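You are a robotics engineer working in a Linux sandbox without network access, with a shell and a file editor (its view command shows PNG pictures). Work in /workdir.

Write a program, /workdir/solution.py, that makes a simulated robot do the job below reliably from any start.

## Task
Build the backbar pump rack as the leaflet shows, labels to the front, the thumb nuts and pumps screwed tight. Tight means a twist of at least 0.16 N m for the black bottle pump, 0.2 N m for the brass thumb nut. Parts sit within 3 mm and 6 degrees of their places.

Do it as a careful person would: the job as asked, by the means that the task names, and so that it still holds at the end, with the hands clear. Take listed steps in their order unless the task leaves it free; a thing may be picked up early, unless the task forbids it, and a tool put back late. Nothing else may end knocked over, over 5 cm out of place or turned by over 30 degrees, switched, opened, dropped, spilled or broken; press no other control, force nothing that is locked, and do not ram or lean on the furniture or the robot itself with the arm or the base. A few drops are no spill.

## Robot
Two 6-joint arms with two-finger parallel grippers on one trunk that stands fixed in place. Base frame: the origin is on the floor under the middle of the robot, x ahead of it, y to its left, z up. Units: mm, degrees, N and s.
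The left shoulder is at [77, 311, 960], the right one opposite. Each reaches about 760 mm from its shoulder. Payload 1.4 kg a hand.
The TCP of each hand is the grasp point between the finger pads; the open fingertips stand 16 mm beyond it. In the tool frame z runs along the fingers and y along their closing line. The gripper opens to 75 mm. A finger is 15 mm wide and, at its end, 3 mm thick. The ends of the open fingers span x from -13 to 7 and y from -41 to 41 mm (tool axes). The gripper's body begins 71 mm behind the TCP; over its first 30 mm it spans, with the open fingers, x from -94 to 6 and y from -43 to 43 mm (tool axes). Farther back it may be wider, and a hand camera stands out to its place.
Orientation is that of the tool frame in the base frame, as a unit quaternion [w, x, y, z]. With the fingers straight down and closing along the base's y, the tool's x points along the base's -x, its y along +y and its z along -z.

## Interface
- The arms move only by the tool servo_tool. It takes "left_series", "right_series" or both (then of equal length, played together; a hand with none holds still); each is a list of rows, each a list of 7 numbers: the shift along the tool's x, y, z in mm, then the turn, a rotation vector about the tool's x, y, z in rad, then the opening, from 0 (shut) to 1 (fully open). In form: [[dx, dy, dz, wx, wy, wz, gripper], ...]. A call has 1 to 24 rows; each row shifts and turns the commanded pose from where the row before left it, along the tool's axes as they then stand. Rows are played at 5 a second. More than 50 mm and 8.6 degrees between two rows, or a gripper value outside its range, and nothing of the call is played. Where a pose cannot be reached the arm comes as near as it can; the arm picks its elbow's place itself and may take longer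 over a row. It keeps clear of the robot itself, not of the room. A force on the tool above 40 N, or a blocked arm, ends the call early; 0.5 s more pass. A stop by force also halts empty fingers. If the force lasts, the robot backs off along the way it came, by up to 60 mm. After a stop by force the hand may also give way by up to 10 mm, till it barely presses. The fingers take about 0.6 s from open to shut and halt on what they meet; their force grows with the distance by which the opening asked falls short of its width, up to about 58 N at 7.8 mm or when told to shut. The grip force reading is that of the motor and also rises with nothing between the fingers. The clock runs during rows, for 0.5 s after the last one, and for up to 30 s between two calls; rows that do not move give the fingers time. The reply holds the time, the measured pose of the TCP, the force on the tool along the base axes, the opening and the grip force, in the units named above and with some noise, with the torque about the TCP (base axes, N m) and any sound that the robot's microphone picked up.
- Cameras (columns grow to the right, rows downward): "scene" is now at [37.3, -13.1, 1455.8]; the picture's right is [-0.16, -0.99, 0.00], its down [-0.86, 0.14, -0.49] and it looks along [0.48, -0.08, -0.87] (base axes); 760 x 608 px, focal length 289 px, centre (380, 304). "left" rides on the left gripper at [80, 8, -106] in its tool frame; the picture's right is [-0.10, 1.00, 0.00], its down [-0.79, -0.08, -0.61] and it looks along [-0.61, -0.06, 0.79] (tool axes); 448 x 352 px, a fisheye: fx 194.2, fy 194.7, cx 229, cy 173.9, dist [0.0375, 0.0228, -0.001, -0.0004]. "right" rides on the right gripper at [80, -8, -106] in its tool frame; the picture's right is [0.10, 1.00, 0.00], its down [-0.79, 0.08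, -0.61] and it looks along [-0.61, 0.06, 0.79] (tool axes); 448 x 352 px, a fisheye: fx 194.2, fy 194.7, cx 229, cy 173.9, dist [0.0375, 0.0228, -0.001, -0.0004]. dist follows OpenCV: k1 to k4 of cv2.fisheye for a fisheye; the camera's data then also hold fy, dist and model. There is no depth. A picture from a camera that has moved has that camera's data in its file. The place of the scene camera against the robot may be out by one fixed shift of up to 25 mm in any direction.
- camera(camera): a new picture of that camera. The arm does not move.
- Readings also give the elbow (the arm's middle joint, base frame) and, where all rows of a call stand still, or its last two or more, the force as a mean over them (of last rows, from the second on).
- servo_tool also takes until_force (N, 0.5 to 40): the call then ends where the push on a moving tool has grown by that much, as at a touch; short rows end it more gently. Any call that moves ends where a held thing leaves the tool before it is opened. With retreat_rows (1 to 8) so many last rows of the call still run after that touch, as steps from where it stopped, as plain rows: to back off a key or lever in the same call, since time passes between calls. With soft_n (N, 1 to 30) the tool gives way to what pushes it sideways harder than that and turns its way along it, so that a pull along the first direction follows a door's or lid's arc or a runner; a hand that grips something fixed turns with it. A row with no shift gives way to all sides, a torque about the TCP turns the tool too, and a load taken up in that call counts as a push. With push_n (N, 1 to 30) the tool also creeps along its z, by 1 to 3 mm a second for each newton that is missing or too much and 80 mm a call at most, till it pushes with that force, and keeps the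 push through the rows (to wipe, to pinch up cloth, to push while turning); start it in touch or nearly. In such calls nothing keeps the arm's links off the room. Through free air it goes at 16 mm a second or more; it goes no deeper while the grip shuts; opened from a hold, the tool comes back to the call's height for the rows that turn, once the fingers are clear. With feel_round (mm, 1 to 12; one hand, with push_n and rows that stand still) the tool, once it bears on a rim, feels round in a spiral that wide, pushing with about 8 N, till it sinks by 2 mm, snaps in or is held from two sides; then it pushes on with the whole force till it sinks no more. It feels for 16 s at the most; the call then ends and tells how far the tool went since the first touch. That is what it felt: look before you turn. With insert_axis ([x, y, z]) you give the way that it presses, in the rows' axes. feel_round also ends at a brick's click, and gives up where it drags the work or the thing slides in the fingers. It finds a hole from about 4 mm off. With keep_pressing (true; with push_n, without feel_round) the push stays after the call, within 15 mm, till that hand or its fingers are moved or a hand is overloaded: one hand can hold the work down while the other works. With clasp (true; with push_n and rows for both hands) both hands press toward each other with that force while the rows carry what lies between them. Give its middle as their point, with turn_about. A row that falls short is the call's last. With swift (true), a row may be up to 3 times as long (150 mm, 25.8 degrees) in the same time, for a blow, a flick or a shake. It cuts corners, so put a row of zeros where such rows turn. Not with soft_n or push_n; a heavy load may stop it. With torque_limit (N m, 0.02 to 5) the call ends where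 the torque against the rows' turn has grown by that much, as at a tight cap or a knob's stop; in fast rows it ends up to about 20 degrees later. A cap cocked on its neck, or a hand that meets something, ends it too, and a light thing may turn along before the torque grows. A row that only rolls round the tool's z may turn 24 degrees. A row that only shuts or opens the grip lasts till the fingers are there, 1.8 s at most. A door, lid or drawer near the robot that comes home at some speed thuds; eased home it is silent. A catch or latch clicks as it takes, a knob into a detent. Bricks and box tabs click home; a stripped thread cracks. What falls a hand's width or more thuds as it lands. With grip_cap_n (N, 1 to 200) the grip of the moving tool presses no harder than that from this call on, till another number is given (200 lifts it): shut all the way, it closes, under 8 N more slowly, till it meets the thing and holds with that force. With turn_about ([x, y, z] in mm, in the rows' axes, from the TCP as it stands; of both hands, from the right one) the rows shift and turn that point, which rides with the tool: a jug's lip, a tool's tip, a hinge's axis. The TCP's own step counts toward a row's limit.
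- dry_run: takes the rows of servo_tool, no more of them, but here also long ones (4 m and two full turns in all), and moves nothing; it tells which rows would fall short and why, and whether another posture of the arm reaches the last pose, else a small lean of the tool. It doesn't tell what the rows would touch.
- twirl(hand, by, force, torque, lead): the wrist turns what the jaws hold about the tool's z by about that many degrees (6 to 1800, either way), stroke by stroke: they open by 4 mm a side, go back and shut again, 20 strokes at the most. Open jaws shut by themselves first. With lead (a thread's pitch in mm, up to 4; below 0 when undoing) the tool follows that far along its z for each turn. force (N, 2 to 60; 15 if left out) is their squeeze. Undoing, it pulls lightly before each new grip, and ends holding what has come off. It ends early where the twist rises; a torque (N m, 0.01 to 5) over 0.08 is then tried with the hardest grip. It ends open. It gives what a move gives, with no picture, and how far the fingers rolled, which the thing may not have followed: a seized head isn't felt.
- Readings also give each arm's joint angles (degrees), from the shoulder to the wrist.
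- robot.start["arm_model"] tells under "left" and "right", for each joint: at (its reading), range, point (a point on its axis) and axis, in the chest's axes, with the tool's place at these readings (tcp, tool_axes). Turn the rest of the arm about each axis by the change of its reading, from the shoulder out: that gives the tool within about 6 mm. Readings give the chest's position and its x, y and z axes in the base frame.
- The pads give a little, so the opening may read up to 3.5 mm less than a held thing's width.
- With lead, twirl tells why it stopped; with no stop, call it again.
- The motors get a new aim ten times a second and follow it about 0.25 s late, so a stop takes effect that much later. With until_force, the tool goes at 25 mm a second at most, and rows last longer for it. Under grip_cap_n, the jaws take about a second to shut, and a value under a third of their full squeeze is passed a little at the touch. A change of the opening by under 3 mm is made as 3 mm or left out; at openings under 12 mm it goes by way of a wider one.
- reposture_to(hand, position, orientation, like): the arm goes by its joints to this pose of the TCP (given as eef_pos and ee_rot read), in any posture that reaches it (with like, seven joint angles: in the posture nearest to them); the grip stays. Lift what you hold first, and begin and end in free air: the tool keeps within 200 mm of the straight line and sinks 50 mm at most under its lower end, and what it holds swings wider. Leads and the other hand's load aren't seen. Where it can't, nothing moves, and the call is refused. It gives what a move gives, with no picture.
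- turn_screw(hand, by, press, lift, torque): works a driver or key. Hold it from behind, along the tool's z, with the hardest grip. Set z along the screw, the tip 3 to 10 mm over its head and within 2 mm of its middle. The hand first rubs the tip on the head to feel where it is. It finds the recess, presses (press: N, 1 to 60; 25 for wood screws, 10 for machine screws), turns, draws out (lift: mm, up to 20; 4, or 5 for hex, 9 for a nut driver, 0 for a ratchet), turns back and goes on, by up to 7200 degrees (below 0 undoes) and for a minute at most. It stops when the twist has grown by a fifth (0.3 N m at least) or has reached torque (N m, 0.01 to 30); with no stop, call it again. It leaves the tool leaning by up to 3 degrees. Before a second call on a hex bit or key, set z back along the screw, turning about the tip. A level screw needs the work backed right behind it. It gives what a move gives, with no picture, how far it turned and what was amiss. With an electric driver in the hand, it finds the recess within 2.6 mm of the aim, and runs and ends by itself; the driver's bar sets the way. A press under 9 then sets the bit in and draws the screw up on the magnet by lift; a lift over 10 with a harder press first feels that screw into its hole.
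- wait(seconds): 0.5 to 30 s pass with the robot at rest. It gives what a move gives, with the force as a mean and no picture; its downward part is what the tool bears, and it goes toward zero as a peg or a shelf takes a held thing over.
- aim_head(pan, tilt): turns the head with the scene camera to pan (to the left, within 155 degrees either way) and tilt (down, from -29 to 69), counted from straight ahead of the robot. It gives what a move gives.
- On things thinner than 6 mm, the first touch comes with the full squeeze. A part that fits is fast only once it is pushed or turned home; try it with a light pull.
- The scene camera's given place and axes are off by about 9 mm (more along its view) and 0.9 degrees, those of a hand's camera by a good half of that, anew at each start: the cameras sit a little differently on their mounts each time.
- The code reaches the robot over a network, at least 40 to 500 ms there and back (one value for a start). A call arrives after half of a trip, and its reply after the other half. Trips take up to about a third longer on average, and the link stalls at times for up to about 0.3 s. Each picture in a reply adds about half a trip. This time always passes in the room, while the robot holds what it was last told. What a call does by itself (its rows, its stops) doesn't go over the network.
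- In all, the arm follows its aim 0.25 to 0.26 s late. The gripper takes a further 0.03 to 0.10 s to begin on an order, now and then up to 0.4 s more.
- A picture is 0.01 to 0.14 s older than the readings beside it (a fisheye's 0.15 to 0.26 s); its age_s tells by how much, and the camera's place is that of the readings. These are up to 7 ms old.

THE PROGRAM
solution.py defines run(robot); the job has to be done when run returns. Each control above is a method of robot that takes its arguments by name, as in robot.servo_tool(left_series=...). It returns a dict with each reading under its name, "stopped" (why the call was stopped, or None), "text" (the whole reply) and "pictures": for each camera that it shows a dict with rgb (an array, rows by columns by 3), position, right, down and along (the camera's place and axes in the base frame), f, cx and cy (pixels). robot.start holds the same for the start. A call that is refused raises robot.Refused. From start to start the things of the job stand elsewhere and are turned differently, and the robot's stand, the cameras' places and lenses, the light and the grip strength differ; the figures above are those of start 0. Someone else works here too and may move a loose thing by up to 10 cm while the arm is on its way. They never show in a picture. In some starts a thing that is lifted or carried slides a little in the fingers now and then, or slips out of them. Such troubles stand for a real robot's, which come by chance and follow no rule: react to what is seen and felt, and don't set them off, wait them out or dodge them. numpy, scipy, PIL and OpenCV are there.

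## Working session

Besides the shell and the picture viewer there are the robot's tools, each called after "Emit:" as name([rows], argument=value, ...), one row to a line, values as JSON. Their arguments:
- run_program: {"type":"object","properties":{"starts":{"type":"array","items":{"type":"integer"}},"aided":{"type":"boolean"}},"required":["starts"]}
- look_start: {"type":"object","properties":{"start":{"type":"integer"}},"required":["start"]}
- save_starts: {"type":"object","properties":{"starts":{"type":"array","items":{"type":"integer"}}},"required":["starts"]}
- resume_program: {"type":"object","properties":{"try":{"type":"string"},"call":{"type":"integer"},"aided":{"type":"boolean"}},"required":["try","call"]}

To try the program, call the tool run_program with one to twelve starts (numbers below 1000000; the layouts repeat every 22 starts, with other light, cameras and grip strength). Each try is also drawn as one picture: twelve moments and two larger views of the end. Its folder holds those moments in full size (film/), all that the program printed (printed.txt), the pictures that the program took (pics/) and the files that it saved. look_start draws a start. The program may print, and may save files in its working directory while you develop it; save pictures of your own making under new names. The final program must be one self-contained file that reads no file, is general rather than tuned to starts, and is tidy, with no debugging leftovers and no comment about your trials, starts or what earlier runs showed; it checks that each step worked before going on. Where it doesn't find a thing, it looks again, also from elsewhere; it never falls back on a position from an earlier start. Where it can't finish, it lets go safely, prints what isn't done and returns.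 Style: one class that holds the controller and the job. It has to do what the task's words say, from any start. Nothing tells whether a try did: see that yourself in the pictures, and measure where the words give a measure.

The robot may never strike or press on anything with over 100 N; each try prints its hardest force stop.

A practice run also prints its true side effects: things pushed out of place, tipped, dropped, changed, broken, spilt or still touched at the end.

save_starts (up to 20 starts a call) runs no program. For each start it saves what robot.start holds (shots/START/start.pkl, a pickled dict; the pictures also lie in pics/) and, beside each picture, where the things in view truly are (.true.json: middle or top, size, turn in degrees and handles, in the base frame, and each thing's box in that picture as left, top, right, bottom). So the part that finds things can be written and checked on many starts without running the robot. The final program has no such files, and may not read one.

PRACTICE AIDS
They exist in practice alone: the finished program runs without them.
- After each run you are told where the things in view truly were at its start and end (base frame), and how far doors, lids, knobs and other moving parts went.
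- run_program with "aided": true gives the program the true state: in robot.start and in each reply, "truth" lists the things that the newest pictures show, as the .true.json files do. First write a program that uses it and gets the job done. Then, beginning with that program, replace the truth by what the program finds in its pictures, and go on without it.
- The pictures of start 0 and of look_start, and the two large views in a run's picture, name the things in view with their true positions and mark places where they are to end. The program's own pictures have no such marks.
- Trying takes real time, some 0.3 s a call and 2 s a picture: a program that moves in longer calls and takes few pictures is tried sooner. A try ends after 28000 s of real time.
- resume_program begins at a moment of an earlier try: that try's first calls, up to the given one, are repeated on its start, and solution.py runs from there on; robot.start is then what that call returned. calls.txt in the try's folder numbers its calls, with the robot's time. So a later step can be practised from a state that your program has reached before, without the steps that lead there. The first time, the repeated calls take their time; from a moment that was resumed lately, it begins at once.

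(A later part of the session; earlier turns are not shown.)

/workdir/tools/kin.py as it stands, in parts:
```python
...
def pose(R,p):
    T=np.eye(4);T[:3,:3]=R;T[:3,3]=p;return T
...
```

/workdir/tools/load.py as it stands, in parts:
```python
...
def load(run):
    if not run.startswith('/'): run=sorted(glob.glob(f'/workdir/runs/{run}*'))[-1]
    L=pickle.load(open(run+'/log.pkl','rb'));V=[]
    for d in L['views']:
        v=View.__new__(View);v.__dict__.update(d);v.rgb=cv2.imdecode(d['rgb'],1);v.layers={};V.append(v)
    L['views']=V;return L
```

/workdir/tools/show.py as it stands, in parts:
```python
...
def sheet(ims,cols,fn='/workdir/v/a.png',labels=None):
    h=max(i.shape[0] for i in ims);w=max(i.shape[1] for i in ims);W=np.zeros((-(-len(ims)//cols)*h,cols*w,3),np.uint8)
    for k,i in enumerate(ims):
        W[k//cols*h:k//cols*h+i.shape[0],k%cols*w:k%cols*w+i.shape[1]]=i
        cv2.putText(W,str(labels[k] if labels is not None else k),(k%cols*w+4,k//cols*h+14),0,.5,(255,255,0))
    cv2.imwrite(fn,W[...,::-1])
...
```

```bash
cd /workdir && cat src/10_geometry.py src/20_camera.py
```

```text
"""Builds the backbar pump rack with two soft arms.

The arms are calibrated from their own cameras, every part is located by fitting
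its shape to the pictures, and every step is looked at again before the next.
Lengths are in mm and angles in degrees.
"""
import itertools

import cv2
import numpy as np
from scipy import ndimage, sparse
from scipy.spatial.transform import Rotation

# ------------------------------------------------------------------ poses

X, Y, Z = np.eye(3)


def unit(v):
    v = np.asarray(v, float)
    return v / (np.linalg.norm(v, axis=-1, keepdims=True) + 1e-12)


def wrap(angle, period=360):
    return (angle + period / 2) % period - period / 2


def shift(x=0.0, y=0.0, z=0.0):
    x, y, z = np.broadcast_arrays(x, y, z)
    pose = np.tile(np.eye(4), x.shape + (1, 1))
    pose[..., 0, 3], pose[..., 1, 3], pose[..., 2, 3] = x, y, z
    return pose


def turn(axis, angle):
    """Pose turned about the axis 0, 1 or 2; angle may be an array."""
    angle = np.radians(angle)
    pose = np.tile(np.eye(4), np.shape(angle) + (1, 1))
    i, j = (axis + 1) % 3, (axis + 2) % 3
    pose[..., i, i] = pose[..., j, j] = np.cos(angle)
    pose[..., j, i], pose[..., i, j] = np.sin(angle), -np.sin(angle)
    return pose


def flat_pose(x, y, z, yaw=0.0):
    return shift(x, y, z) @ turn(2, yaw)


def inverse(pose):
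    return np.linalg.inv(pose)


def apply(pose, points):
    return np.asarray(points, float) @ np.swapaxes(pose[..., :3, :3], -1, -2) + (
        pose[..., None, :3, 3] if np.ndim(points) > 1 else pose[..., :3, 3])


def from_twist(twist):
    pose = shift(*twist[:3])
    pose[:3, :3] = Rotation.from_rotvec(twist[3:], degrees=True).as_matrix()
    return pose


def to_twist(pose):
    return np.r_[pose[:3, 3], Rotation.from_matrix(pose[:3, :3]).as_rotvec(degrees=True)]


def yaw_of(pose):
    return np.degrees(np.arctan2(pose[1, 0], pose[0, 0]))


def lean_of(pose):
    return np.degrees(np.arccos(np.clip(pose[2, 2], -1, 1)))


def between(start, end, step, swing):
    """Poses along the straight way from start to end, without start."""
    twist = to_twist(inverse(start) @ end)
    count = int(np.ceil(max(np.linalg.norm(twist[:3]) / step, np.linalg.norm(twist[3:]) / swing, 1e-6)))
    return np.array([start @ from_twist(twist * (i + 1) / count) for i in range(count)])


def pointing(azimuth, tilt):
    """Tool with a level closing line, its fingers tilted from straight down toward azimuth."""
    return turn(2, azimuth) @ turn(1, 180 - np.asarray(tilt, float))


# ------------------------------------------------------------------ arms

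SIDE = {"left": 1, "right": -1}
JOINT_MIN = np.array([-148.0, -88, 2, -88, 2, -118])
JOINT_MAX = np.array([173.0, 118, 175, 88, 178, 118])
UPPER_ARM, FOREARM, WRIST, FLANGE = 264.0, (245.0, 60.0), 74.0, (166.3, -44.0)
FRICTION = np.array([0.3, 1.05, 0.75, 0.6, 0.55, 0.45])  # how far a joint trails its command
DROOP = np.array([0.0, 0.0, -0.2, 0.0, 0.0, 0.0])
STIFFNESS = np.array([80.0, 80, 80, 40, 10, 10])  # N m per rad
OPEN = 75.0
BACKLASH = np.array([0.12, 0.06, 0.03, 0.03, 0.08, 0.05])
FLEX = np.array([0.0, 0.045, 0.1, 0.4, 0.5, 0.3])  # degrees per N m
OFFSET_SPREAD = np.r_[1.2, 0.6, 0.8, 1.8, 1.8, 3.5, 3.5, 3.5, 3.5, 0.4, 0.4, 0.4]  # joints, camera mount


def shoulder(hand):
    return np.array([60.0, 300.0 * SIDE[hand], 960.0])


def links(hand, joints):
    """Frames of the six joints and of the tool."""
    side, q = SIDE[hand], np.moveaxis(np.asarray(joints, float), -1, 0)
    steps = (shift(*shoulder(hand)) @ turn(2, -side * q[0]),
             shift(20) @ turn(1, q[1]),
             shift(z=UPPER_ARM) @ turn(1, q[2] - 90),
             shift(FOREARM[0], 0, FOREARM[1]) @ turn(1, q[3]),
             shift(WRIST) @ turn(2, side * (q[4] - 90)),
             turn(0, -side * q[5]),
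             shift(FLANGE[0], 0, FLANGE[1]) @ turn(1, 90))
    return list(itertools.accumulate(steps, np.matmul))


def forward(hand, joints):
    return links(hand, joints)[-1]


def solve_arm(hand, pose):
    """Joint angles for tool poses, and what is to spare of reach and joint ranges."""
    side, fore = SIDE[hand], np.hypot(*FOREARM)
    wrist = pose[..., :3, 3] - FLANGE[0] * pose[..., :3, 2] + FLANGE[1] * pose[..., :3, 0] - shoulder(hand)
    azimuth = np.degrees(np.arctan2(wrist[..., 1], wrist[..., 0]))
    local = turn(2, -azimuth) @ pose
    pitch = wrap(np.degrees(np.arctan2(-local[..., 2, 2], local[..., 0, 2])) - 90) + 90
    yaw = np.degrees(np.arcsin(np.clip(local[..., 1, 2], -1, 1)))
    out = np.hypot(wrist[..., 0], wrist[..., 1]) - 20 - WRIST * np.cos(np.radians(pitch))
    up = wrist[..., 2] + WRIST * np.sin(np.radians(pitch))
    span = np.hypot(out, up)

    def corner(a, b, c):
        return np.degrees(np.arccos(np.clip((a * a + b * b - c * c) / (2 * a * b), -1, 1)))

    lift = np.degrees(np.arctan2(out, up)) - corner(UPPER_ARM, span, fore)
    elbow = 180 - corner(UPPER_ARM, fore, span) + np.degrees(np.arctan2(FOREARM[1], FOREARM[0]))
    rest = turn(2, -yaw) @ turn(1, -pitch) @ local
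    roll = -side * np.degrees(np.arctan2(rest[..., 2, 1], rest[..., 1, 1]))
    joints = np.stack([-side * azimuth, lift, elbow, pitch - lift - elbow + 90, 90 + side * yaw, roll], -1)
    in_range = np.minimum(joints - JOINT_MIN, JOINT_MAX - joints).min(-1)
    return joints, np.minimum(UPPER_ARM + fore - span, 2 * in_range)


def jacobian(hand, joints, point):
    """Shift of a point that rides with the tool, and the tool's turn, per degree of each joint."""
    side, frames = SIDE[hand], links(hand, joints)
    axes = np.array([f[:3, :3] @ a for f, a in zip(frames, (-side * Z, Y, Y, Y, side * Z, -side * X))])
    arms = point - np.array([f[:3, 3] for f in frames[:6]])
    return np.r_[np.radians(np.cross(axes, arms).T), axes.T]


def sag(hand, joints):
    """How far the links bend under their own weight, joint by joint."""
    frames = links(hand, joints)
    masses = ((1.15, frames[2][:3, 3], 2), (0.9, frames[3][:3, 3], 3), (0.9, apply(frames[6], [-40, 0, -120]), 6))
    torque = sum(-9.81e-3 * kg * np.degrees(jacobian(hand, joints, at)[2]) * (np.arange(6) < carried_by)
                 for kg, at, carried_by in masses)
    return FLEX * torque


# ------------------------------------------------------------------ cameras

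class View:
    """A picture with its lens and the pose of its camera."""

    def __init__(self, picture, hand=None):
        self.rgb, self.hand = np.ascontiguousarray(picture["rgb"], np.uint8), hand
        self.focal = np.array([picture["f"], picture.get("fy", picture["f"])])
        self.centre = np.array([picture["cx"], picture["cy"]])
        self.fisheye = picture.get("dist")
        left, _, right = np.linalg.svd(np.array([picture["right"], picture["down"], picture["along"]], float).T)
        self.pose = shift(*picture["position"])
        self.pose[:3, :3] = left @ right
        self.joints = self.tool = self.opening = None
        self.layers = {}

    def _stretch(self, angle):
        return 1 + sum(k * angle ** (2 * i + 2) for i, k in enumerate(self.fisheye))

    def lens(self, points):
        """Pixels of points given in the camera's frame."""
        if self.fisheye is None:
            scale = 1 / np.maximum(points[..., 2], 1e-3)
        else:
            radius = np.hypot(points[..., 0], points[..., 1]) + 1e-9
            angle = np.arctan2(radius, points[..., 2])
            scale = angle * self._stretch(np.minimum(angle, 1.6)) / radius
        return points[..., :2] * scale[..., None] * self.focal + self.centre

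    def project(self, points):
        return self.lens((np.asarray(points, float) - self.pose[:3, 3]) @ self.pose[:3, :3])

    def bearings(self, pixels):
        """Unit rays through pixels, in the camera's frame."""
        plane = (np.asarray(pixels, float) - self.centre) / self.focal
        radius = np.linalg.norm(plane, axis=-1, keepdims=True) + 1e-9
        angle = np.arctan(radius)
        if self.fisheye is not None:
            for _ in range(10):
                angle = radius / self._stretch(angle)
        return np.concatenate([plane * np.sin(angle) / radius, np.cos(angle)], -1)

    def on_level(self, pixels, height):
        rays = self.bearings(pixels) @ self.pose[:3, :3].T
        return self.pose[:3, 3] + rays * (height - self.pose[2, 3]) / np.minimum(rays[..., 2:], -1e-3)

    def inside(self, pixels, border=3):
        height, width = self.rgb.shape[:2]
        ok = np.all((pixels >= border) & (pixels <= [width - 1 - border, height - 1 - border]), -1)
        if self.fisheye is not None:
            ok &= np.linalg.norm(pixels - self.centre, axis=-1) < LENS_CIRCLE - border
        return ok


LENS_CIRCLE = 226


def find_features(view, mask):
    sift = cv2.SIFT_create(1200, contrastThreshold=0.015, enable_precise_upscale=True)
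    points, codes = sift.detectAndCompute(cv2.cvtColor(view.rgb, cv2.COLOR_RGB2GRAY), mask.astype(np.uint8))
    if codes is None:
        return np.zeros((0, 2)), np.zeros((0, 128), np.float32)
    pixels = np.array([p.pt for p in points])
    first = np.unique(pixels.round(2), axis=0, return_index=True)[1]
    return pixels[first], np.sqrt(codes[first] / codes[first].sum(1, keepdims=True))


def match_features(first, second):
    """Index pairs of features that are each other's clear best."""
    if min(len(first), len(second)) < 2:
        return np.zeros((0, 2), int)
    gap = np.sqrt(np.maximum(2 - 2 * first @ second.T, 0))
    best, two = gap.argmin(1), np.partition(gap, 1, axis=1)
    clear = (two[:, 0] < 0.78 * two[:, 1]) & (gap.argmin(0)[best] == np.arange(len(best)))
    return np.c_[np.flatnonzero(clear), best[clear]]


def landmarks(views, pixels, matches, tolerance):
    """Chains matches into points in space; gives the points and rows of view, point, pixel."""
    first = np.r_[0, np.cumsum([len(p) for p in pixels])]
    owner = np.repeat(np.arange(len(views)), np.diff(first))
    rays = np.concatenate([v.bearings(p) @ v.pose[:3, :3].T for v, p in zip(views, pixels)])
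    eyes = np.array([v.pose[:3, 3] for v in views])[owner]
    a, b = np.concatenate([m + first[[i, j]] for (i, j), m in matches.items()]).T
    meet = np.abs(np.sum(unit(np.cross(eyes[b] - eyes[a], rays[a])) * rays[b], 1)) < tolerance
    graph = sparse.coo_matrix((np.ones(meet.sum()), (a[meet], b[meet])), (len(rays),) * 2)
    count, chain = sparse.csgraph.connected_components(graph, directed=False)
    across = np.eye(3) - rays[:, :, None] * rays[:, None]
    normal, pull = np.tile(1e-9 * np.eye(3), (count, 1, 1)), np.zeros((count, 3, 1))
    np.add.at(normal, chain, across)
    np.add.at(pull, chain, across @ eyes[:, :, None])
    points = np.linalg.solve(normal, pull)[..., 0]
    depth = np.sum((points[chain] - eyes) * rays, 1)
    miss = np.linalg.norm(np.cross(points[chain] - eyes, rays), axis=1)
    size = np.bincount(chain)
    good = size >= 3
    good &= np.bincount(np.unique(np.c_[chain, owner], axis=0)[:, 0]) == size
    good[chain[(depth < 60) | (depth > 8000) | (miss > 1.2 * tolerance * depth)]] = False
    used = good[chain]
    return points[good], owner[used], (np.cumsum(good) - 1)[chain[used]], np.concatenate(pixels)[used]


def reduce_bundle(views, points, seen_in, seen_point, seen_at):
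    """Normal equations for steps of the cameras, and a function that lets the points follow them."""
    poses = np.array([v.pose for v in views])[seen_in]
    local = np.einsum("nji,nj->ni", poses[:, :3, :3], points[seen_point] - poses[:, :3, 3])
    nudged = local[:, None] + np.r_[np.zeros((1, 3)), 0.01 * np.eye(3)]
    pixels = np.zeros((len(local), 4, 2))
    for i, view in enumerate(views):
        pixels[seen_in == i] = view.lens(nudged[seen_in == i])
    miss = seen_at - pixels[:, 0]
    error = np.linalg.norm(miss, axis=1)
    weight = 1 / (0.35 * np.hypot(1, error / max(0.4, 2 * np.median(error))))
    slope = (pixels[:, 1:] - pixels[:, :1]).transpose(0, 2, 1) / 0.01 * weight[:, None, None]
    miss = (miss * weight[:, None]).ravel()

    def blocks(values, column, columns):
        size = (2 * len(values), values.shape[2] * columns)
        return sparse.bsr_matrix((values, column, np.arange(len(values) + 1)), size).tocsr()

    by_camera = blocks(np.concatenate([-slope, np.radians(np.cross(slope, local[:, None]))], 2), seen_in, len(views))
    slope = slope @ poses[:, :3, :3].transpose(0, 2, 1)
    by_point = blocks(slope, seen_point, len(points))
    own = np.zeros((len(points), 3, 3))
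    np.add.at(own, seen_point, slope.transpose(0, 2, 1) @ slope)
    own += 1e-5 * np.trace(own, axis1=1, axis2=2)[:, None, None] * np.eye(3)
    own = sparse.bsr_matrix((np.linalg.inv(own), np.arange(len(points)), np.arange(len(points) + 1))).tocsr()
    mixed, pull = by_camera.T @ by_point, by_point.T @ miss

    def follow(step):
        move = (own @ (pull - mixed.T @ step)).reshape(-1, 3)
        limit = 0.4 * np.linalg.norm(points - poses[:, :3, 3].mean(0), axis=1, keepdims=True)
        return points + move * np.minimum(1, limit / (np.linalg.norm(move, axis=1, keepdims=True) + 1e-9))

    normal = (by_camera.T @ by_camera - mixed @ own @ mixed.T).toarray()
    return normal, by_camera.T @ miss - mixed @ (own @ pull), follow, np.median(error)
```

```bash
cd /workdir && cat src/50_control.py tools/devmix.py tools/exc.py tools/load.py tools/show.py
```

```text
# ------------------------------------------------------------------ the robot

class Trouble(Exception):
    """A step that did not work; it may be tried again."""


class RackBuilder:
    def __init__(self, robot):
        self.robot, self.reply = robot, robot.start
        self.aim = {hand: self.read_pose(hand) for hand in SIDE}
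        self.opening = dict.fromkeys(SIDE, OPEN)
        self.mount = {hand: inverse(self.aim[hand]) @ View(robot.start["pictures"][hand]).pose for hand in SIDE}
        self.errors = {hand: np.zeros(12) for hand in SIDE}
        self.burden = {hand: np.zeros(3) for hand in SIDE}

    # -------------------------------------------------------------- where the hands are

    def read_pose(self, hand):
        pose = shift(*self.reply[f"{hand}_eef_pos"])
        pose[:3, :3] = Rotation.from_quat(self.reply[f"{hand}_ee_rot"], scalar_first=True).as_matrix()
        return pose

    def trailing(self, hand):
        return solve_arm(hand, self.aim[hand])[0] - solve_arm(hand, self.read_pose(hand))[0]

    def link_angles(self, hand):
        """Joint readings with bending and backlash added, but without the joints' offsets."""
        joints = solve_arm(hand, self.read_pose(hand))[0]
        return joints + sag(hand, joints) - BACKLASH * np.tanh(self.trailing(hand) / 0.15)

    def joints(self, hand):
        return self.link_angles(hand) + self.errors[hand][:6]

    def tool(self, hand):
        return forward(hand, self.joints(hand))

    def camera_pose(self, hand, link_angles, errors):
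        mount = shift(*errors[6:9]) @ self.mount[hand] @ from_twist(np.r_[0, 0, 0, errors[9:]])
        return forward(hand, link_angles + errors[:6]) @ mount

    def look(self, hand):
        view = View(self.robot.camera(camera=hand)["pictures"][hand], hand)
        view.joints, view.tool, view.opening = self.link_angles(hand), self.tool(hand), self.reply[f"{hand}_opening"]
        view.pose = self.camera_pose(hand, view.joints, self.errors[hand])
        return view

    # -------------------------------------------------------------- moving

    def play(self, hand, aims, openings=None, **options):
        """Sends commanded poses, one a row, with the opening in mm for each."""
        openings = np.broadcast_to(self.opening[hand] if openings is None else openings, len(aims))
        rows = []
        for aim, opening in zip(aims, openings):
            for pose in between(self.aim[hand], aim, 48, 8.3):
                twist = to_twist(inverse(self.aim[hand]) @ pose)
                rows.append(np.r_[twist[:3], np.radians(twist[3:]), np.clip(opening / OPEN, 0, 1)].tolist())
                self.aim[hand] = pose
        for i in range(0, len(rows), 24):
            self.reply = self.robot.servo_tool(**{f"{hand}_series": rows[i:i + 24]}, **options)
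            self.opening[hand] = OPEN * rows[i:i + 24][-1][6]
            if self.reply["stopped"]:
                self.aim[hand] = self.read_pose(hand)
                raise Trouble(f"the {hand} arm stopped: {self.reply['stopped']}")

    def command(self, hand, joints, heading):
        """The command that brings the joints to true angles when they move the ways of heading."""
        bearing = np.degrees(jacobian(hand, joints, forward(hand, joints)[:3, 3])[:3].T) @ self.burden[hand] / 1000
        return forward(hand, joints - self.errors[hand][:6] - sag(hand, joints) + DROOP
                       + heading * (FRICTION + BACKLASH) - np.degrees(bearing / STIFFNESS))

    def plan_rows(self, hand, path):
        """Commands for a path of true joint angles, each joint led by its friction."""
        heading = np.clip((self.trailing(hand) - DROOP) / FRICTION, -1, 1)
        aims, last = [], self.joints(hand)
        for joints in path:
            heading = np.clip(heading + (joints - last) / 0.12, -1, 1)
            aims.append(self.command(hand, joints, heading))
            last = joints
        return aims

    def follow(self, hand, poses, openings=None, rest=0, **options):
        aims = self.plan_rows(hand, solve_arm(hand, np.asarray(poses))[0])
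        self.play(hand, aims + aims[-1:] * rest, openings, **options)

    def glide(self, hand, goal, step=25, swing=7, rest=0):
        self.follow(hand, between(self.tool(hand), goal, step, swing), rest=rest)

    def settle(self, hand, goal, point=(0, 0, 0), within=(0.6, 0.6, 0.8), angle=0.8, tries=8):
        """Nudges joints until a point of the tool (tool frame) is at its goal; tells whether it is."""
        scale = 1 / np.r_[within, angle, angle, angle]
        loaded = np.where(np.abs(self.trailing(hand) - DROOP) > 0.5 * FRICTION, np.sign(self.trailing(hand) - DROOP), 0)
        for attempt in range(tries + 1):
            joints = self.joints(hand)
            now = forward(hand, joints)
            miss = scale * np.r_[apply(goal, point) - apply(now, point), to_twist(goal @ inverse(now))[3:]]
            if np.abs(miss).max() < 1 or attempt == tries:
                break
            slope = scale[:, None] * jacobian(hand, joints, apply(now, point))
            step = self.cheapest_step(slope, miss, loaded)
            lag, way = self.trailing(hand), np.sign(step)
            fresh = np.where(way == loaded, lag, DROOP + way * 0.8 * FRICTION)
            lag = np.where(way == 0, lag, fresh + step)
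            loaded = np.where(way == 0, loaded, way)
            self.play(hand, [forward(hand, solve_arm(hand, self.read_pose(hand))[0] + lag)])
        return np.abs(miss).max() < 1

    @staticmethod
    def cheapest_step(slope, miss, loaded):
        """The joint step that best makes up for miss; a joint that has to turn back is the less sure."""
        best, lever = (np.inf, None), np.linalg.norm(slope, axis=0)
        for used in itertools.product((False, True), repeat=6):
            part, step = slope[:, used], np.zeros(6)
            step[list(used)] = np.linalg.solve(part.T @ part + 0.3 * np.eye(sum(used)), part.T @ miss)
            doubt = np.where(np.sign(step) == loaded, 0.03, 0.13) * lever * used
            cost = np.sum((miss - slope @ step) ** 2) + np.sum(doubt ** 2)
            if any(used) and cost < best[0]:
                best = cost, step
        return best[1]

    def set_opening(self, hand, opening, **options):
        self.play(hand, [self.aim[hand]], opening, **options)

    # -------------------------------------------------------------- calibration

    def calibrate(self, views):
        """Finds the joints' offsets and the cameras' seats from features that the pictures share."""
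        rows, columns = np.indices(views[0].rgb.shape[:2])
        features = []
        for view in views:
            bright = np.percentile([v.rgb.mean(2) for v in views if v.hand == view.hand], 60, axis=0) > 80
            clear = bright & view.inside(np.dstack([columns, rows]), 0) & (rows < 225 + 0.3 * np.abs(columns - 228))
            features.append(find_features(view, ndimage.binary_erosion(clear, iterations=4)))
        matches = {(i, j): match_features(features[i][1], features[j][1])
                   for i, j in itertools.combinations(range(len(views)), 2)
                   if views[i].pose[:3, 2] @ views[j].pose[:3, 2] > 0.5}
        count = len(views)
        state = np.r_[self.errors["left"], self.errors["right"], np.zeros(6 * count)]
        spread = np.r_[OFFSET_SPREAD, OFFSET_SPREAD, np.tile([0.45, 0.45, 0.45, 0.08, 0.08, 0.08], count)]
        own = [slice(0, 12) if view.hand == "left" else slice(12, 24) for view in views]
        for tolerance in (0.12, 0.05, 0.015, 0.006):
            points, *sightings = landmarks(views, [f[0] for f in features], matches, tolerance)
            if len(points) < 100:
                raise Trouble("the hand cameras see too little to calibrate the arms")
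            for _ in range(6):
                slope = np.c_[np.zeros((6 * count, 24)), np.eye(6 * count)]
                for i, view in enumerate(views):
                    base = inverse(self.camera_pose(view.hand, view.joints, state[own[i]]))
                    slope[6 * i:6 * i + 6, own[i]] = np.transpose(
                        [to_twist(base @ self.camera_pose(view.hand, view.joints, state[own[i]] + 0.01 * e)) / 0.01
                         for e in np.eye(12)])
                normal, pull, follow, error = reduce_bundle(views, points, *sightings)
                step = np.linalg.solve(slope.T @ normal @ slope + np.diag(spread ** -2),
                                       slope.T @ pull - state / spread ** 2)
                state, points = state + step, follow(slope @ step)
                for i, view in enumerate(views):
                    view.pose = (self.camera_pose(view.hand, view.joints, state[own[i]])
                                 @ from_twist(state[24 + 6 * i:30 + 6 * i]))
        self.errors = {"left": state[:12], "right": state[12:24]}
        for view in views:
            view.tool = forward(view.hand, view.joints + self.errors[view.hand][:6])
        return points, error



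import pickle, time, traceback
np.set_printoptions(precision=2, suppress=True, linewidth=170)
class Spy:
    """dev only: records every call"""
    def __init__(s, robot):
        s.r=robot; s.start=robot.start; s.Refused=robot.Refused; s.n=0; s.calls=[]; s.truth=robot.start.get('truth'); s.t=0
    def __getattr__(s, name):
        def f(**kw):
            r=getattr(s.r,name)(**kw); s.n+=1
            if r.get('truth'): s.truth=r['truth']
            s.t=r.get('time_s',s.t)
            s.calls.append((s.n,name,kw,{k:v for k,v in r.items() if k not in('pictures','text')}))
            if r.get('stopped') or 'sound' in r.get('text',''): print('   [call',s.n,'stopped:',r.get('stopped'),[l for l in r['text'].split('\n') if 'sound' in l],']')
            return r
        return f
class Dev(RackBuilder):
    def __init__(s, robot):
        s.views=[]; super().__init__(Spy(robot))
    def look(s, *a, **k):
        v=super().look(*a, **k); s.note(v); return v
    def note(s,v):
        v.call=s.robot.n; v.truth=s.robot.truth; s.views.append(v)
    def true(s,name):
        return [t for t in s.robot.truth if name in t['name']]
    def save(s):
        pickle.dump(dict(views=[{k:(cv2.imencode('.png',x)[1] if k=='rgb' else x) for k,x in v.__dict__.items() if k!='layers'} for v in s.views],calls=s.robot.calls,errors=s.errors,mount=s.mount),open('log.pkl','wb'))
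def run(robot):
    d=Dev(robot)
    try: job(d)
    finally: d.save()
def park(d,h): d.glide(h,shift(250,480*SIDE[h],1000)@pointing(40*SIDE[h],10),40)
def calib(d,centre):
    V=[]
    for h in SIDE:
        park(d,h)
    for h in SIDE:
        s=SIDE[h]
        for x,y,z,az,tilt,roll in [(330,330,1000,-20,10,0),(430,330,1010,-50,35,20),(520,260,1020,-55,50,-15),(480,150,1040,-10,55,25),(380,120,1000,15,30,-20),(330,30,990,-5,15,25),(450,0,1010,20,45,0),(520,80,990,-25,35,-25),(400,220,1080,-30,45,0)]:
            T=shift(x+centre[0]-524,s*y+centre[1],z)@pointing(az*s,tilt)@turn(2,roll)
            d.glide(h,T,40,8,rest=1);V.append(d.look(h))
        park(d,h)
    t=time.process_time();P,e=d.calibrate(V);print('calib',len(P),e,time.process_time()-t,d.errors)
import pickle,glob,sys
from lib import *
np.set_printoptions(precision=2,suppress=True,linewidth=170)
def load(run):
    if not run.startswith('/'): run=sorted(glob.glob(f'/workdir/runs/{run}*'))[-1]
    L=pickle.load(open(run+'/log.pkl','rb'));V=[]
    for d in L['views']:
        v=View.__new__(View);v.__dict__.update(d);v.rgb=cv2.imdecode(d['rgb'],1);v.layers={};V.append(v)
    L['views']=V;return L
from load import *
def pin(v,at,up=(0,0,1),size=600,span=200,aspect=1.):
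    """virtual pinhole view aimed at a world point; returns image and projector"""
    z=unit(np.array(at,float)-v.pose[:3,3]);x=unit(np.cross(z,up));y=np.cross(z,x);R=np.c_[x,y,z]
    f=size/span*np.linalg.norm(np.array(at)-v.pose[:3,3]);W=int(size*aspect)
    r,c=np.indices((size,W));d=np.dstack([(c-W/2)/f,(r-size/2)/f,np.ones((size,W))])@R.T
    uv=v.project(d+v.pose[:3,3]).astype(np.float32)
    im=cv2.remap(v.rgb,uv[...,0],uv[...,1],cv2.INTER_CUBIC)
    def pj(P):
        L=(np.asarray(P,float)-v.pose[:3,3])@R;return L[...,:2]/np.maximum(L[...,2:],1)*f+[W/2,size/2]
    return im,pj
def lines(im,pj,Ls,col=(255,0,0),t=1):
    for L in Ls: cv2.polylines(im,[(pj(L)*16).round().astype(np.int32)],False,col,t,cv2.LINE_AA,4)
def dots(im,pj,P,col=(255,0,0),r=1):
    for p in pj(P): cv2.circle(im,tuple((p*16).round().astype(int).tolist()),int(16*r),col,-1,cv2.LINE_AA,4)
def boxl(lo,hi,T=np.eye(4)):
    C=np.array(list(itertools.product(*zip(lo,hi))),float)
    return [apply(T,C[[i,j]]) for i in range(8) for j in range(i) if bin(i^j).count('1')==1]
def circ(c,r,T=np.eye(4)):
    a=np.linspace(0,2*np.pi,40);return [apply(T,np.array(c)+r*np.c_[np.cos(a),np.sin(a),0*a])]
def sheet(ims,cols,fn='/workdir/v/a.png',labels=None):
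    h=max(i.shape[0] for i in ims);w=max(i.shape[1] for i in ims);W=np.zeros((-(-len(ims)//cols)*h,cols*w,3),np.uint8)
    for k,i in enumerate(ims):
        W[k//cols*h:k//cols*h+i.shape[0],k%cols*w:k%cols*w+i.shape[1]]=i
        cv2.putText(W,str(labels[k] if labels is not None else k),(k%cols*w+4,k//cols*h+14),0,.5,(255,255,0))
    cv2.imwrite(fn,W[...,::-1])
def gamma(im,g=.55): return (255*(im/255.)**g).astype(np.uint8)
def ortho(V,F,ar,br,scale=4,axes=(0,1,2),level=0,mind=.35,maxd=330,top=8):
    """plane of frame F: picture's up = axes[0], left = axes[1]"""
    a=np.arange(ar[1],ar[0],-1/scale);b=np.arange(br[1],br[0],-1/scale)
    P=np.zeros((len(a),len(b),3));P[...,axes[0]]=a[:,None];P[...,axes[1]]=b[None];P[...,axes[2]]=level
    P=apply(F,P.reshape(-1,3)).reshape(P.shape);S=[];Q=[]
    for v in V:
        d=v.pose[:3,3]-P;dist=np.linalg.norm(d,axis=-1);c=np.abs(d@F[:3,axes[2]])/dist
        uv=v.project(P).astype(np.float32);ok=v.inside(uv)&(c>mind)&(dist<maxd)&(uv[...,1]<140+np.abs(np.abs(uv[...,0]-228)-50)*.6)
        if ok.mean()<.05: continue
        S.append(cv2.remap(v.rgb,uv[...,0],uv[...,1],cv2.INTER_CUBIC));Q.append(np.where(ok,(c/dist)**3*1e6,0))
    S=np.array(S,np.float32);Q=np.array(Q,np.float32)
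    im=((S*Q[...,None]).sum(0)/(Q.sum(0)[...,None]+1e-9)).clip(0,255).astype(np.uint8)
    for k in range(int(np.ceil(ar[0]/10))*10,int(ar[1]),10):
        r=int((ar[1]-k)*scale);im[r,::6]=(255,0,0);cv2.putText(im,str(k),(0,r+3),0,.33,(255,0,255))
    for k in range(int(np.ceil(br[0]/10))*10,int(br[1]),10):
        c=int((br[1]-k)*scale);im[::6,c]=(255,0,0);cv2.putText(im,str(k),(c-10,im.shape[0]-3),0,.3,(255,0,255))
    return im
```

```bash
cd /workdir && ls start0 start0/pics runs runs/010*/ shots/0 shots/0/pics v; cat tools/lay.py; python3 tools/lay.py | head -80
```

```text
runs:
002_start1
004_start13
005_start1
005_start13
005_start8
006_start1
006_start13
007_start13
008_start13
009_start13
010_start7

runs/010_start7/:
calls.txt
film
film.png
log.pkl
pics
printed.txt
solution.py

shots/0:
pics
start.pkl

shots/0/pics:
000_left.json
000_left.png
000_left.true.json
000_right.json
000_right.png
000_right.true.json
000_scene.json
000_scene.png
000_scene.true.json

start0:
pics

start0/pics:
000_left.json
000_left.png
000_right.json
000_right.png
000_scene.json
000_scene.png

v:
a.png
b.png
m0.png
m1.png
views010.pkl
views1.pkl
views13.pkl
import json,glob,pickle
import numpy as np
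def things(s):
    out={}
    for c in ['scene','left','right']:
        for x in json.load(open(f'/workdir/shots/{s}/pics/000_{c}.true.json'))['things']:
            if 'size' in x: out[(x['name'],tuple(x['centre']))]=x
    return list(out.values())
if __name__=='__main__':
  for s in range(24):
    T=things(s)
    d=pickle.load(open(f'/workdir/shots/{s}/start.pkl','rb'))
    def f(k): return ' '.join('(%d,%d,%d)'%(x['centre'][0],x['centre'][1],x['yaw']) for x in T if k in x['name'])
    print(s,'z',T[0]['foot_top_z'],'chest',d['chest position'],'f',d['pictures']['scene']['f'],d['pictures']['left']['f'],'rack',f('rack'),'pumps',f('bottle pump')[:14],'B',f('backbar'))
    print('      tags',f('purple name'),'keep',f('keeper'),'pan',f('pan'),'grate',f('grate'),'nuts',f('nut'))
0 z [740.0, 863.0] chest [0.2, 0.1, 960.1] f 289.1 194.2 rack  pumps (479,248,-90)  B (518,163,148) (572,326,-89) (749,290,25)
      tags (405,32,-95) keep (549,-238,-1) pan (632,-324,3) grate (608,-409,-10) nuts (400,-163,-78) (444,-368,-118)
1 z [740.0, 863.0] chest [0.0, 0.1, 960.1] f 283.5 194.2 rack  pumps (379,248,-90)  B (544,145,-5) (641,284,-100) (446,326,-152)
      tags (352,23,-97) keep (421,-215,-2) pan (566,-313,2) grate (507,-420,-7) nuts (301,-325,-99) (356,-314,-72)
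2 z [740.0, 863.0] chest [-0.0, 0.1, 960.1] f 338.7 194.2 rack  pumps (429,298,-90)  B (727,324,-167) (469,212,139) (586,205,84)
      tags (386,82,-85) keep (503,-169,-1) pan (533,-271,-165) grate (554,-381,171) nuts (341,-253,-73) (356,-375,-72)
3 z [740.0, 863.0] chest [-0.1, -0.1, 960.0] f 351.3 194.2 rack  pumps (429,298,-90)  B (731,281,-17) (348,343,-158) (653,270,-155)
      tags (378,24,-71) keep (502,-180,-5) pan (515,-383,177) grate (550,-306,-2) nuts (349,-248,33) (377,-360,-100)
4 z [740.0, 863.0] chest [0.1, 0.0, 960.1] f 286.7 194.2 rack  pumps (429,348,-90)  B (459,258,33) (459,436,-47) (375,207,-12)
      tags (389,25,-78) keep (498,-133,0) pan (527,-207,1) grate (545,-304,-163) nuts (350,-249,-39) (372,-312,-111)
5 z [740.0, 863.0] chest [-0.2, -0.2, 960.1] f 394.3 194.2 rack  pumps (479,248,-90)  B (591,315,39) (755,265,76) (507,165,-54)
      tags (425,-14,-108) keep (550,-222,-3) pan (598,-299,-1) grate (571,-411,-29) nuts (455,-287,-85) (439,-372,-103)
6 z [740.0, 863.0] chest [-0.2, 0.0, 959.9] f 325.6 194.2 rack  pumps (429,348,-90)  B (360,403,101) (566,260,-131) (529,426,48)
      tags (402,33,-90) keep (495,-136,1) pan (535,-227,-2) grate (640,-299,179) nuts (371,-198,-80) (354,-301,132)
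7 z [740.0, 863.0] chest [-0.0, -0.1, 960.0] f 375.6 194.2 rack  pumps (479,348,-90)  B (512,245,-6) (740,381,-129) (411,222,-129)
      tags (433,49,-103) keep (531,-126,-5) pan (575,-200,2) grate (591,-307,20) nuts (436,-187,-97) (429,-301,-80)
8 z [740.0, 863.0] chest [-0.1, 0.1, 960.1] f 325.6 194.2 rack  pumps (429,298,-90)  B (562,200,-99) (581,376,179) (414,219,-129)
      tags (394,52,-100) keep (498,-166,5) pan (580,-245,1) grate (518,-364,-23) nuts (396,-233,-88) (367,-323,-63)
9 z [740.0, 863.0] chest [-0.1, -0.1, 960.0] f 314.8 194.2 rack  pumps (429,198,-90)  B (534,273,-83) (432,279,-171) (493,108,176)
      tags (357,-47,-93) keep (509,-273,-5) pan (522,-373,-3) grate (512,-469,163) nuts (368,-335,-83) (384,-389,107)
10 z [740.0, 863.0] chest [-0.0, 0.3, 959.9] f 344.4 194.2 rack  pumps (429,198,-90)  B (748,210,41) (353,212,-78) (519,124,-158)
      tags (369,33,-101) keep (470,-276,7) pan (425,-484,179) grate (527,-393,177) nuts (349,-364,-81) (360,-422,-78)
11 z [740.0, 863.0] chest [0.1, 0.1, 960.1] f 300.0 194.2 rack  pumps (429,298,-90)  B (721,352,5) (373,232,80) (549,218,-94)
      tags (379,34,-95) keep (502,-186,1) pan (578,-277,-7) grate (540,-364,6) nuts (382,-126,63) (437,-270,-118)
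12 z [740.0, 863.0] chest [-0.0, -0.1, 960.1] f 294.3 194.2 rack  pumps (379,348,-90)  B (662,368,113) (304,422,61) (347,213,163)
      tags (346,48,-89) keep (467,-127,-7) pan (509,-344,-6) grate (507,-252,-6) nuts (292,-115,21) (344,-269,-55)
13 z [740.0, 863.0] chest [-0.2, -0.1, 960.0] f 343.3 194.2 rack (524,15,-90) pumps (429,298,-90)  B (581,200,-176) (753,249,-90) (356,267,14)
      tags (378,48,-81) keep (511,-185,2) pan (549,-311,-170) grate (559,-389,-180) nuts (345,-233,2) (399,-274,-88)
14 z [740.0, 863.0] chest [-0.0, -0.2, 960.0] f 329.0 194.2 rack  pumps (429,298,-90)  B (466,207,-9) (715,301,113) (380,232,73)
      tags (364,46,-102) keep (454,-184,1) pan (530,-260,1) grate (511,-330,-1) nuts (393,-270,151) (361,-322,-102)
15 z [740.0, 863.0] chest [0.1, 0.2, 959.9] f 293.3 194.2 rack  pumps (379,348,-90)  B (331,429,-5) (407,430,-135) (667,410,-57)
      tags (301,26,-85) keep (435,-134,2) pan (583,-218,4) grate (454,-300,178) nuts (449,-235,111) (361,-226,-82)
16 z [740.0, 863.0] chest [0.0, 0.1, 960.0] f 316.1 194.2 rack  pumps (379,348,-90)  B (514,430,11) (604,343,55) (317,288,-98)
      tags (343,79,-86) keep (440,-119,-1) pan (473,-224,0) grate (518,-309,4) nuts (329,-187,-64) (285,-184,-87)
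17 z [740.0, 863.0] chest [0.1, -0.0, 960.0] f 377.1 194.2 rack  pumps (429,248,-90)  B (583,177,-85) (663,290,-178) (355,264,-76)
      tags (386,25,-96) keep (509,-238,1) pan (530,-303,0) grate (547,-389,-15) nuts (369,-180,-119) (419,-388,-94)
18 z [740.0, 863.0] chest [-0.1, -0.0, 959.9] f 362.1 194.2 rack  pumps (620,-128,-135 B (676,-77,-148) (664,-308,-120) (524,-146,-10)
      tags (408,-282,-149) keep (346,-510,-44) pan (272,-609,-19) grate (189,-693,140) nuts (197,-498,-149) (143,-480,-151)
19 z [740.0, 863.0] chest [0.0, -0.0, 960.0] f 362.4 194.2 rack  pumps (429,398,-90)  B (369,326,-84) (571,299,-115) (595,465,-82)
      tags (367,119,-88) keep (511,-62,-1) pan (544,-142,-9) grate (523,-239,7) nuts (384,-142,130) (382,-211,167)
20 z [740.0, 863.0] chest [-0.2, 0.0, 960.1] f 315.7 194.2 rack  pumps (429,398,-90)  B (474,313,58) (520,482,161) (692,420,-9)
      tags (365,104,-93) keep (500,-72,3) pan (644,-149,-177) grate (633,-231,6) nuts (400,-149,-141) (446,-275,35)
21 z [740.0, 863.0] chest [0.1, -0.2, 960.1] f 389.2 194.2 rack  pumps (429,198,-90)  B (595,276,6) (516,114,-28) (596,119,66)
      tags (412,28,-92) keep (459,-263,0) pan (549,-378,-3) grate (503,-485,159) nuts (409,-325,45) (357,-434,60)
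22 z [740.0, 863.0] chest [-0.1, -0.1, 959.9] f 317.4 194.2 rack  pumps (479,248,-90)  B (518,163,148) (572,326,-89) (749,290,25)
      tags (405,32,-95) keep (549,-238,-1) pan (632,-324,3) grate (608,-409,-10) nuts (400,-163,-78) (444,-368,-118)
23 z [740.0, 863.0] chest [-0.0, 0.2, 960.1] f 311.0 194.2 rack  pumps (379,248,-90)  B (544,145,-5) (641,284,-100) (446,326,-152)
      tags (352,23,-97) keep (421,-215,-2) pan (566,-313,2) grate (507,-420,-7) nuts (301,-325,-99) (356,-314,-72)
```

View /workdir/start0/pics/000_scene.png

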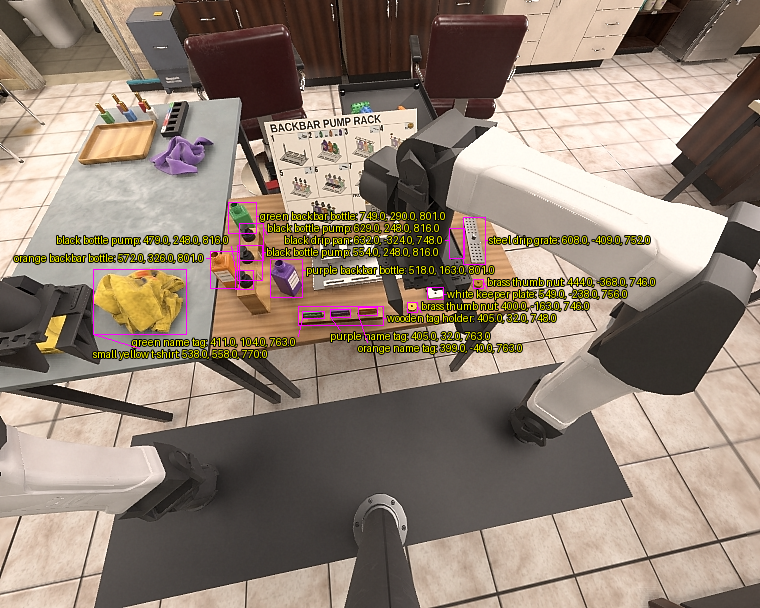

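```bash
cd /workdir && cat > tools/t.py <<'E'
from show import *
V=pickle.load(open('/workdir/v/views010.pkl','rb'))
for i,v in enumerate(V): print(i,v.hand,getattr(v,'at',None),v.pose[:3,3].round(),v.pose[:3,2].round(2))
W=[v for v in V if hasattr(v,'at')]
sheet([v.rgb[::-1,::-1] for v in W[:12]],4,labels=[str(18+i) for i in range(12)])
sheet([v.rgb[::-1,::-1] for v in W[12:]],4,'/workdir/v/b.png',labels=[str(30+i) for i in range(14)])
E
rm -f v/a.png v/b.png; python3 tools/t.py; cat tools/ex5.py
```

```text
0 left None [ 292.  438. 1095.] [ 0.67 -0.32 -0.67]
1 left None [ 425.  511. 1054.] [ 0.4  -0.87 -0.29]
2 left None [ 481.  433. 1032.] [ 0.66 -0.75 -0.02]
3 left None [ 408.  280. 1048.] [ 0.88 -0.48 -0.04]
4 left None [ 319.  142. 1060.] [ 0.81  0.38 -0.44]
5 left None [ 294.  147. 1080.] [ 0.66 -0.36 -0.66]
6 left None [ 372.   36. 1032.] [ 0.94  0.29 -0.18]
7 left None [ 447.  186. 1038.] [ 0.92 -0.2  -0.35]
8 left None [ 332.  363. 1103.] [ 0.83 -0.54 -0.12]
9 right None [ 290. -301. 1099.] [ 0.68  0.29 -0.68]
10 right None [ 382. -346. 1062.] [ 0.73  0.61 -0.32]
11 right None [ 512. -317. 1039.] [ 0.4   0.91 -0.07]
12 right None [ 391.  -78. 1047.] [ 1.   -0.05  0.01]
13 right None [ 304.  -52. 1064.] [ 0.92  0.01 -0.4 ]
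14 right None [ 275.   56. 1083.] [ 0.77 -0.16 -0.61]
15 right None [ 345.   82. 1021.] [ 0.95 -0.3  -0.12]
16 right None [ 465. -102. 1041.] [ 0.68  0.64 -0.34]
17 right None [ 330. -227. 1110.] [ 0.84  0.53 -0.13]
18 right (429, -301, 747) [ 362. -300.  824.] [ 0.97  0.06 -0.22]
19 right (429, -301, 747) [ 398. -289.  871.] [ 0.86 -0.25 -0.45]
20 right (429, -301, 747) [ 382. -384.  818.] [ 0.45  0.89 -0.03]
21 right (591, -307, 750) [ 528. -306.  826.] [ 0.98  0.06 -0.21]
22 right (591, -307, 750) [ 545. -390.  822.] [ 0.45  0.89 -0.03]
23 right (560, -200, 750) [ 499. -200.  826.] [ 0.98  0.06 -0.2 ]
24 right (560, -200, 750) [ 513. -283.  819.] [ 0.45  0.89 -0.03]
25 right (460, -120, 756) [ 398. -121.  832.] [ 0.98  0.06 -0.2 ]
26 right (460, -120, 756) [ 428. -109.  879.] [ 0.86 -0.25 -0.45]
27 right (460, -120, 756) [ 409. -204.  825.] [ 0.44  0.9  -0.04]
28 right (433, 30, 765) [352.  28. 836.] [ 0.99  0.06 -0.12]
29 right (433, 30, 765) [386. -19. 862.] [ 0.63  0.72 -0.29]
30 right (520, 0, 752) [469. -11. 855.] [ 0.95  0.23 -0.21]
31 right (560, -30, 750) [480. -55. 858.] [ 0.9   0.41 -0.14]
32 right (615, -55, 850) [504. -79. 882.] [0.96 0.22 0.14]
33 right (615, -55, 850) [ 540. -131.  901.] [0.66 0.75 0.06]
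34 left (479, 348, 865) [378. 353. 912.] [ 1.   -0.07  0.04]
35 left (479, 348, 865) [419. 429. 914.] [ 0.59 -0.81  0.05]
36 left (479, 348, 865) [407. 268. 918.] [0.69 0.72 0.05]
37 left (554, 348, 865) [497. 374. 980.] [ 0.89 -0.4  -0.21]
38 left (411, 222, 850) [334. 240. 929.] [ 0.96 -0.23 -0.14]
39 left (411, 222, 810) [306. 288. 901.] [ 0.83 -0.56  0.05]
40 left (512, 245, 850) [447. 263. 952.] [ 0.96 -0.24 -0.12]
41 left (554, 348, 810) [457. 256. 947.] [0.75 0.65 0.05]
42 left (615, 130, 770) [526. 166. 936.] [ 0.92 -0.4  -0.05]
43 left (530, 130, 750) [465. 147. 931.] [ 0.95 -0.24 -0.22]
def job(d):
    calib(d,[574,65])
    def peek(h,at,az,tilt,dist,off=12):
        R=pointing(az,tilt);cam=np.array(at)-(R@turn(1,-off))[:3,2]*dist
        T=shift(*(cam-apply(R,[80,8*SIDE[h],-106])))@R
        if solve_arm(h,T)[1]<3: print('unreach',at,az,tilt);return
        c=d.tool(h)
        if np.linalg.norm(c[:3,3]-T[:3,3])>130:
            d.glide(h,shift(z=max(0,930-c[2,3]))@c,40);d.glide(h,shift(z=max(0,930-T[2,3]))@T,40,8)
        d.glide(h,T,30,rest=1);d.look(h).at=at
    h='right'
    for at in [(429,-301,747),(591,-307,750),(560,-200,750),(460,-120,756)]:
        for az,tilt,dist,off in [(0,40,90,0),(-20,25,120,-10),(60,50,110,5)]: peek(h,at,az,tilt,dist,off)
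    for az,tilt,dist,off in [(0,45,100,5),(45,35,110,0),(-10,25,130,-15)]: peek(h,(433,30,765),az,tilt,dist,off)
    for at,az,tilt,dist,off in [((520,0,752),10,40,110,-15),((560,-30,750),20,45,130,-10),((615,0,770),10,50,150,-20),((615,-55,850),10,60,110,15),((615,-55,850),45,55,110,10)]: peek(h,at,az,tilt,dist,off)
    c=d.tool(h);d.glide(h,shift(z=100)@c);park(d,h)
    h='left'
    for at,az,tilt,dist,off in [((479,348,865),0,55,110,10),((479,348,865),-50,55,110,10),((479,348,865),50,55,120,10),((554,348,865),-20,40,130,-10),((411,222,850),-10,45,110,0),((411,222,810),-30,55,150,0),((512,245,850),-10,45,120,-10),((554,348,810),45,55,190,-10),((615,130,770),-20,50,190,-20),((530,130,750),-10,40,190,-20)]: peek(h,at,az,tilt,dist,off)
    c=d.tool(h);d.glide(h,shift(z=60)@c);park(d,h)
    v=View(d.robot.camera(camera='scene')['pictures']['scene']);d.note(v)
```

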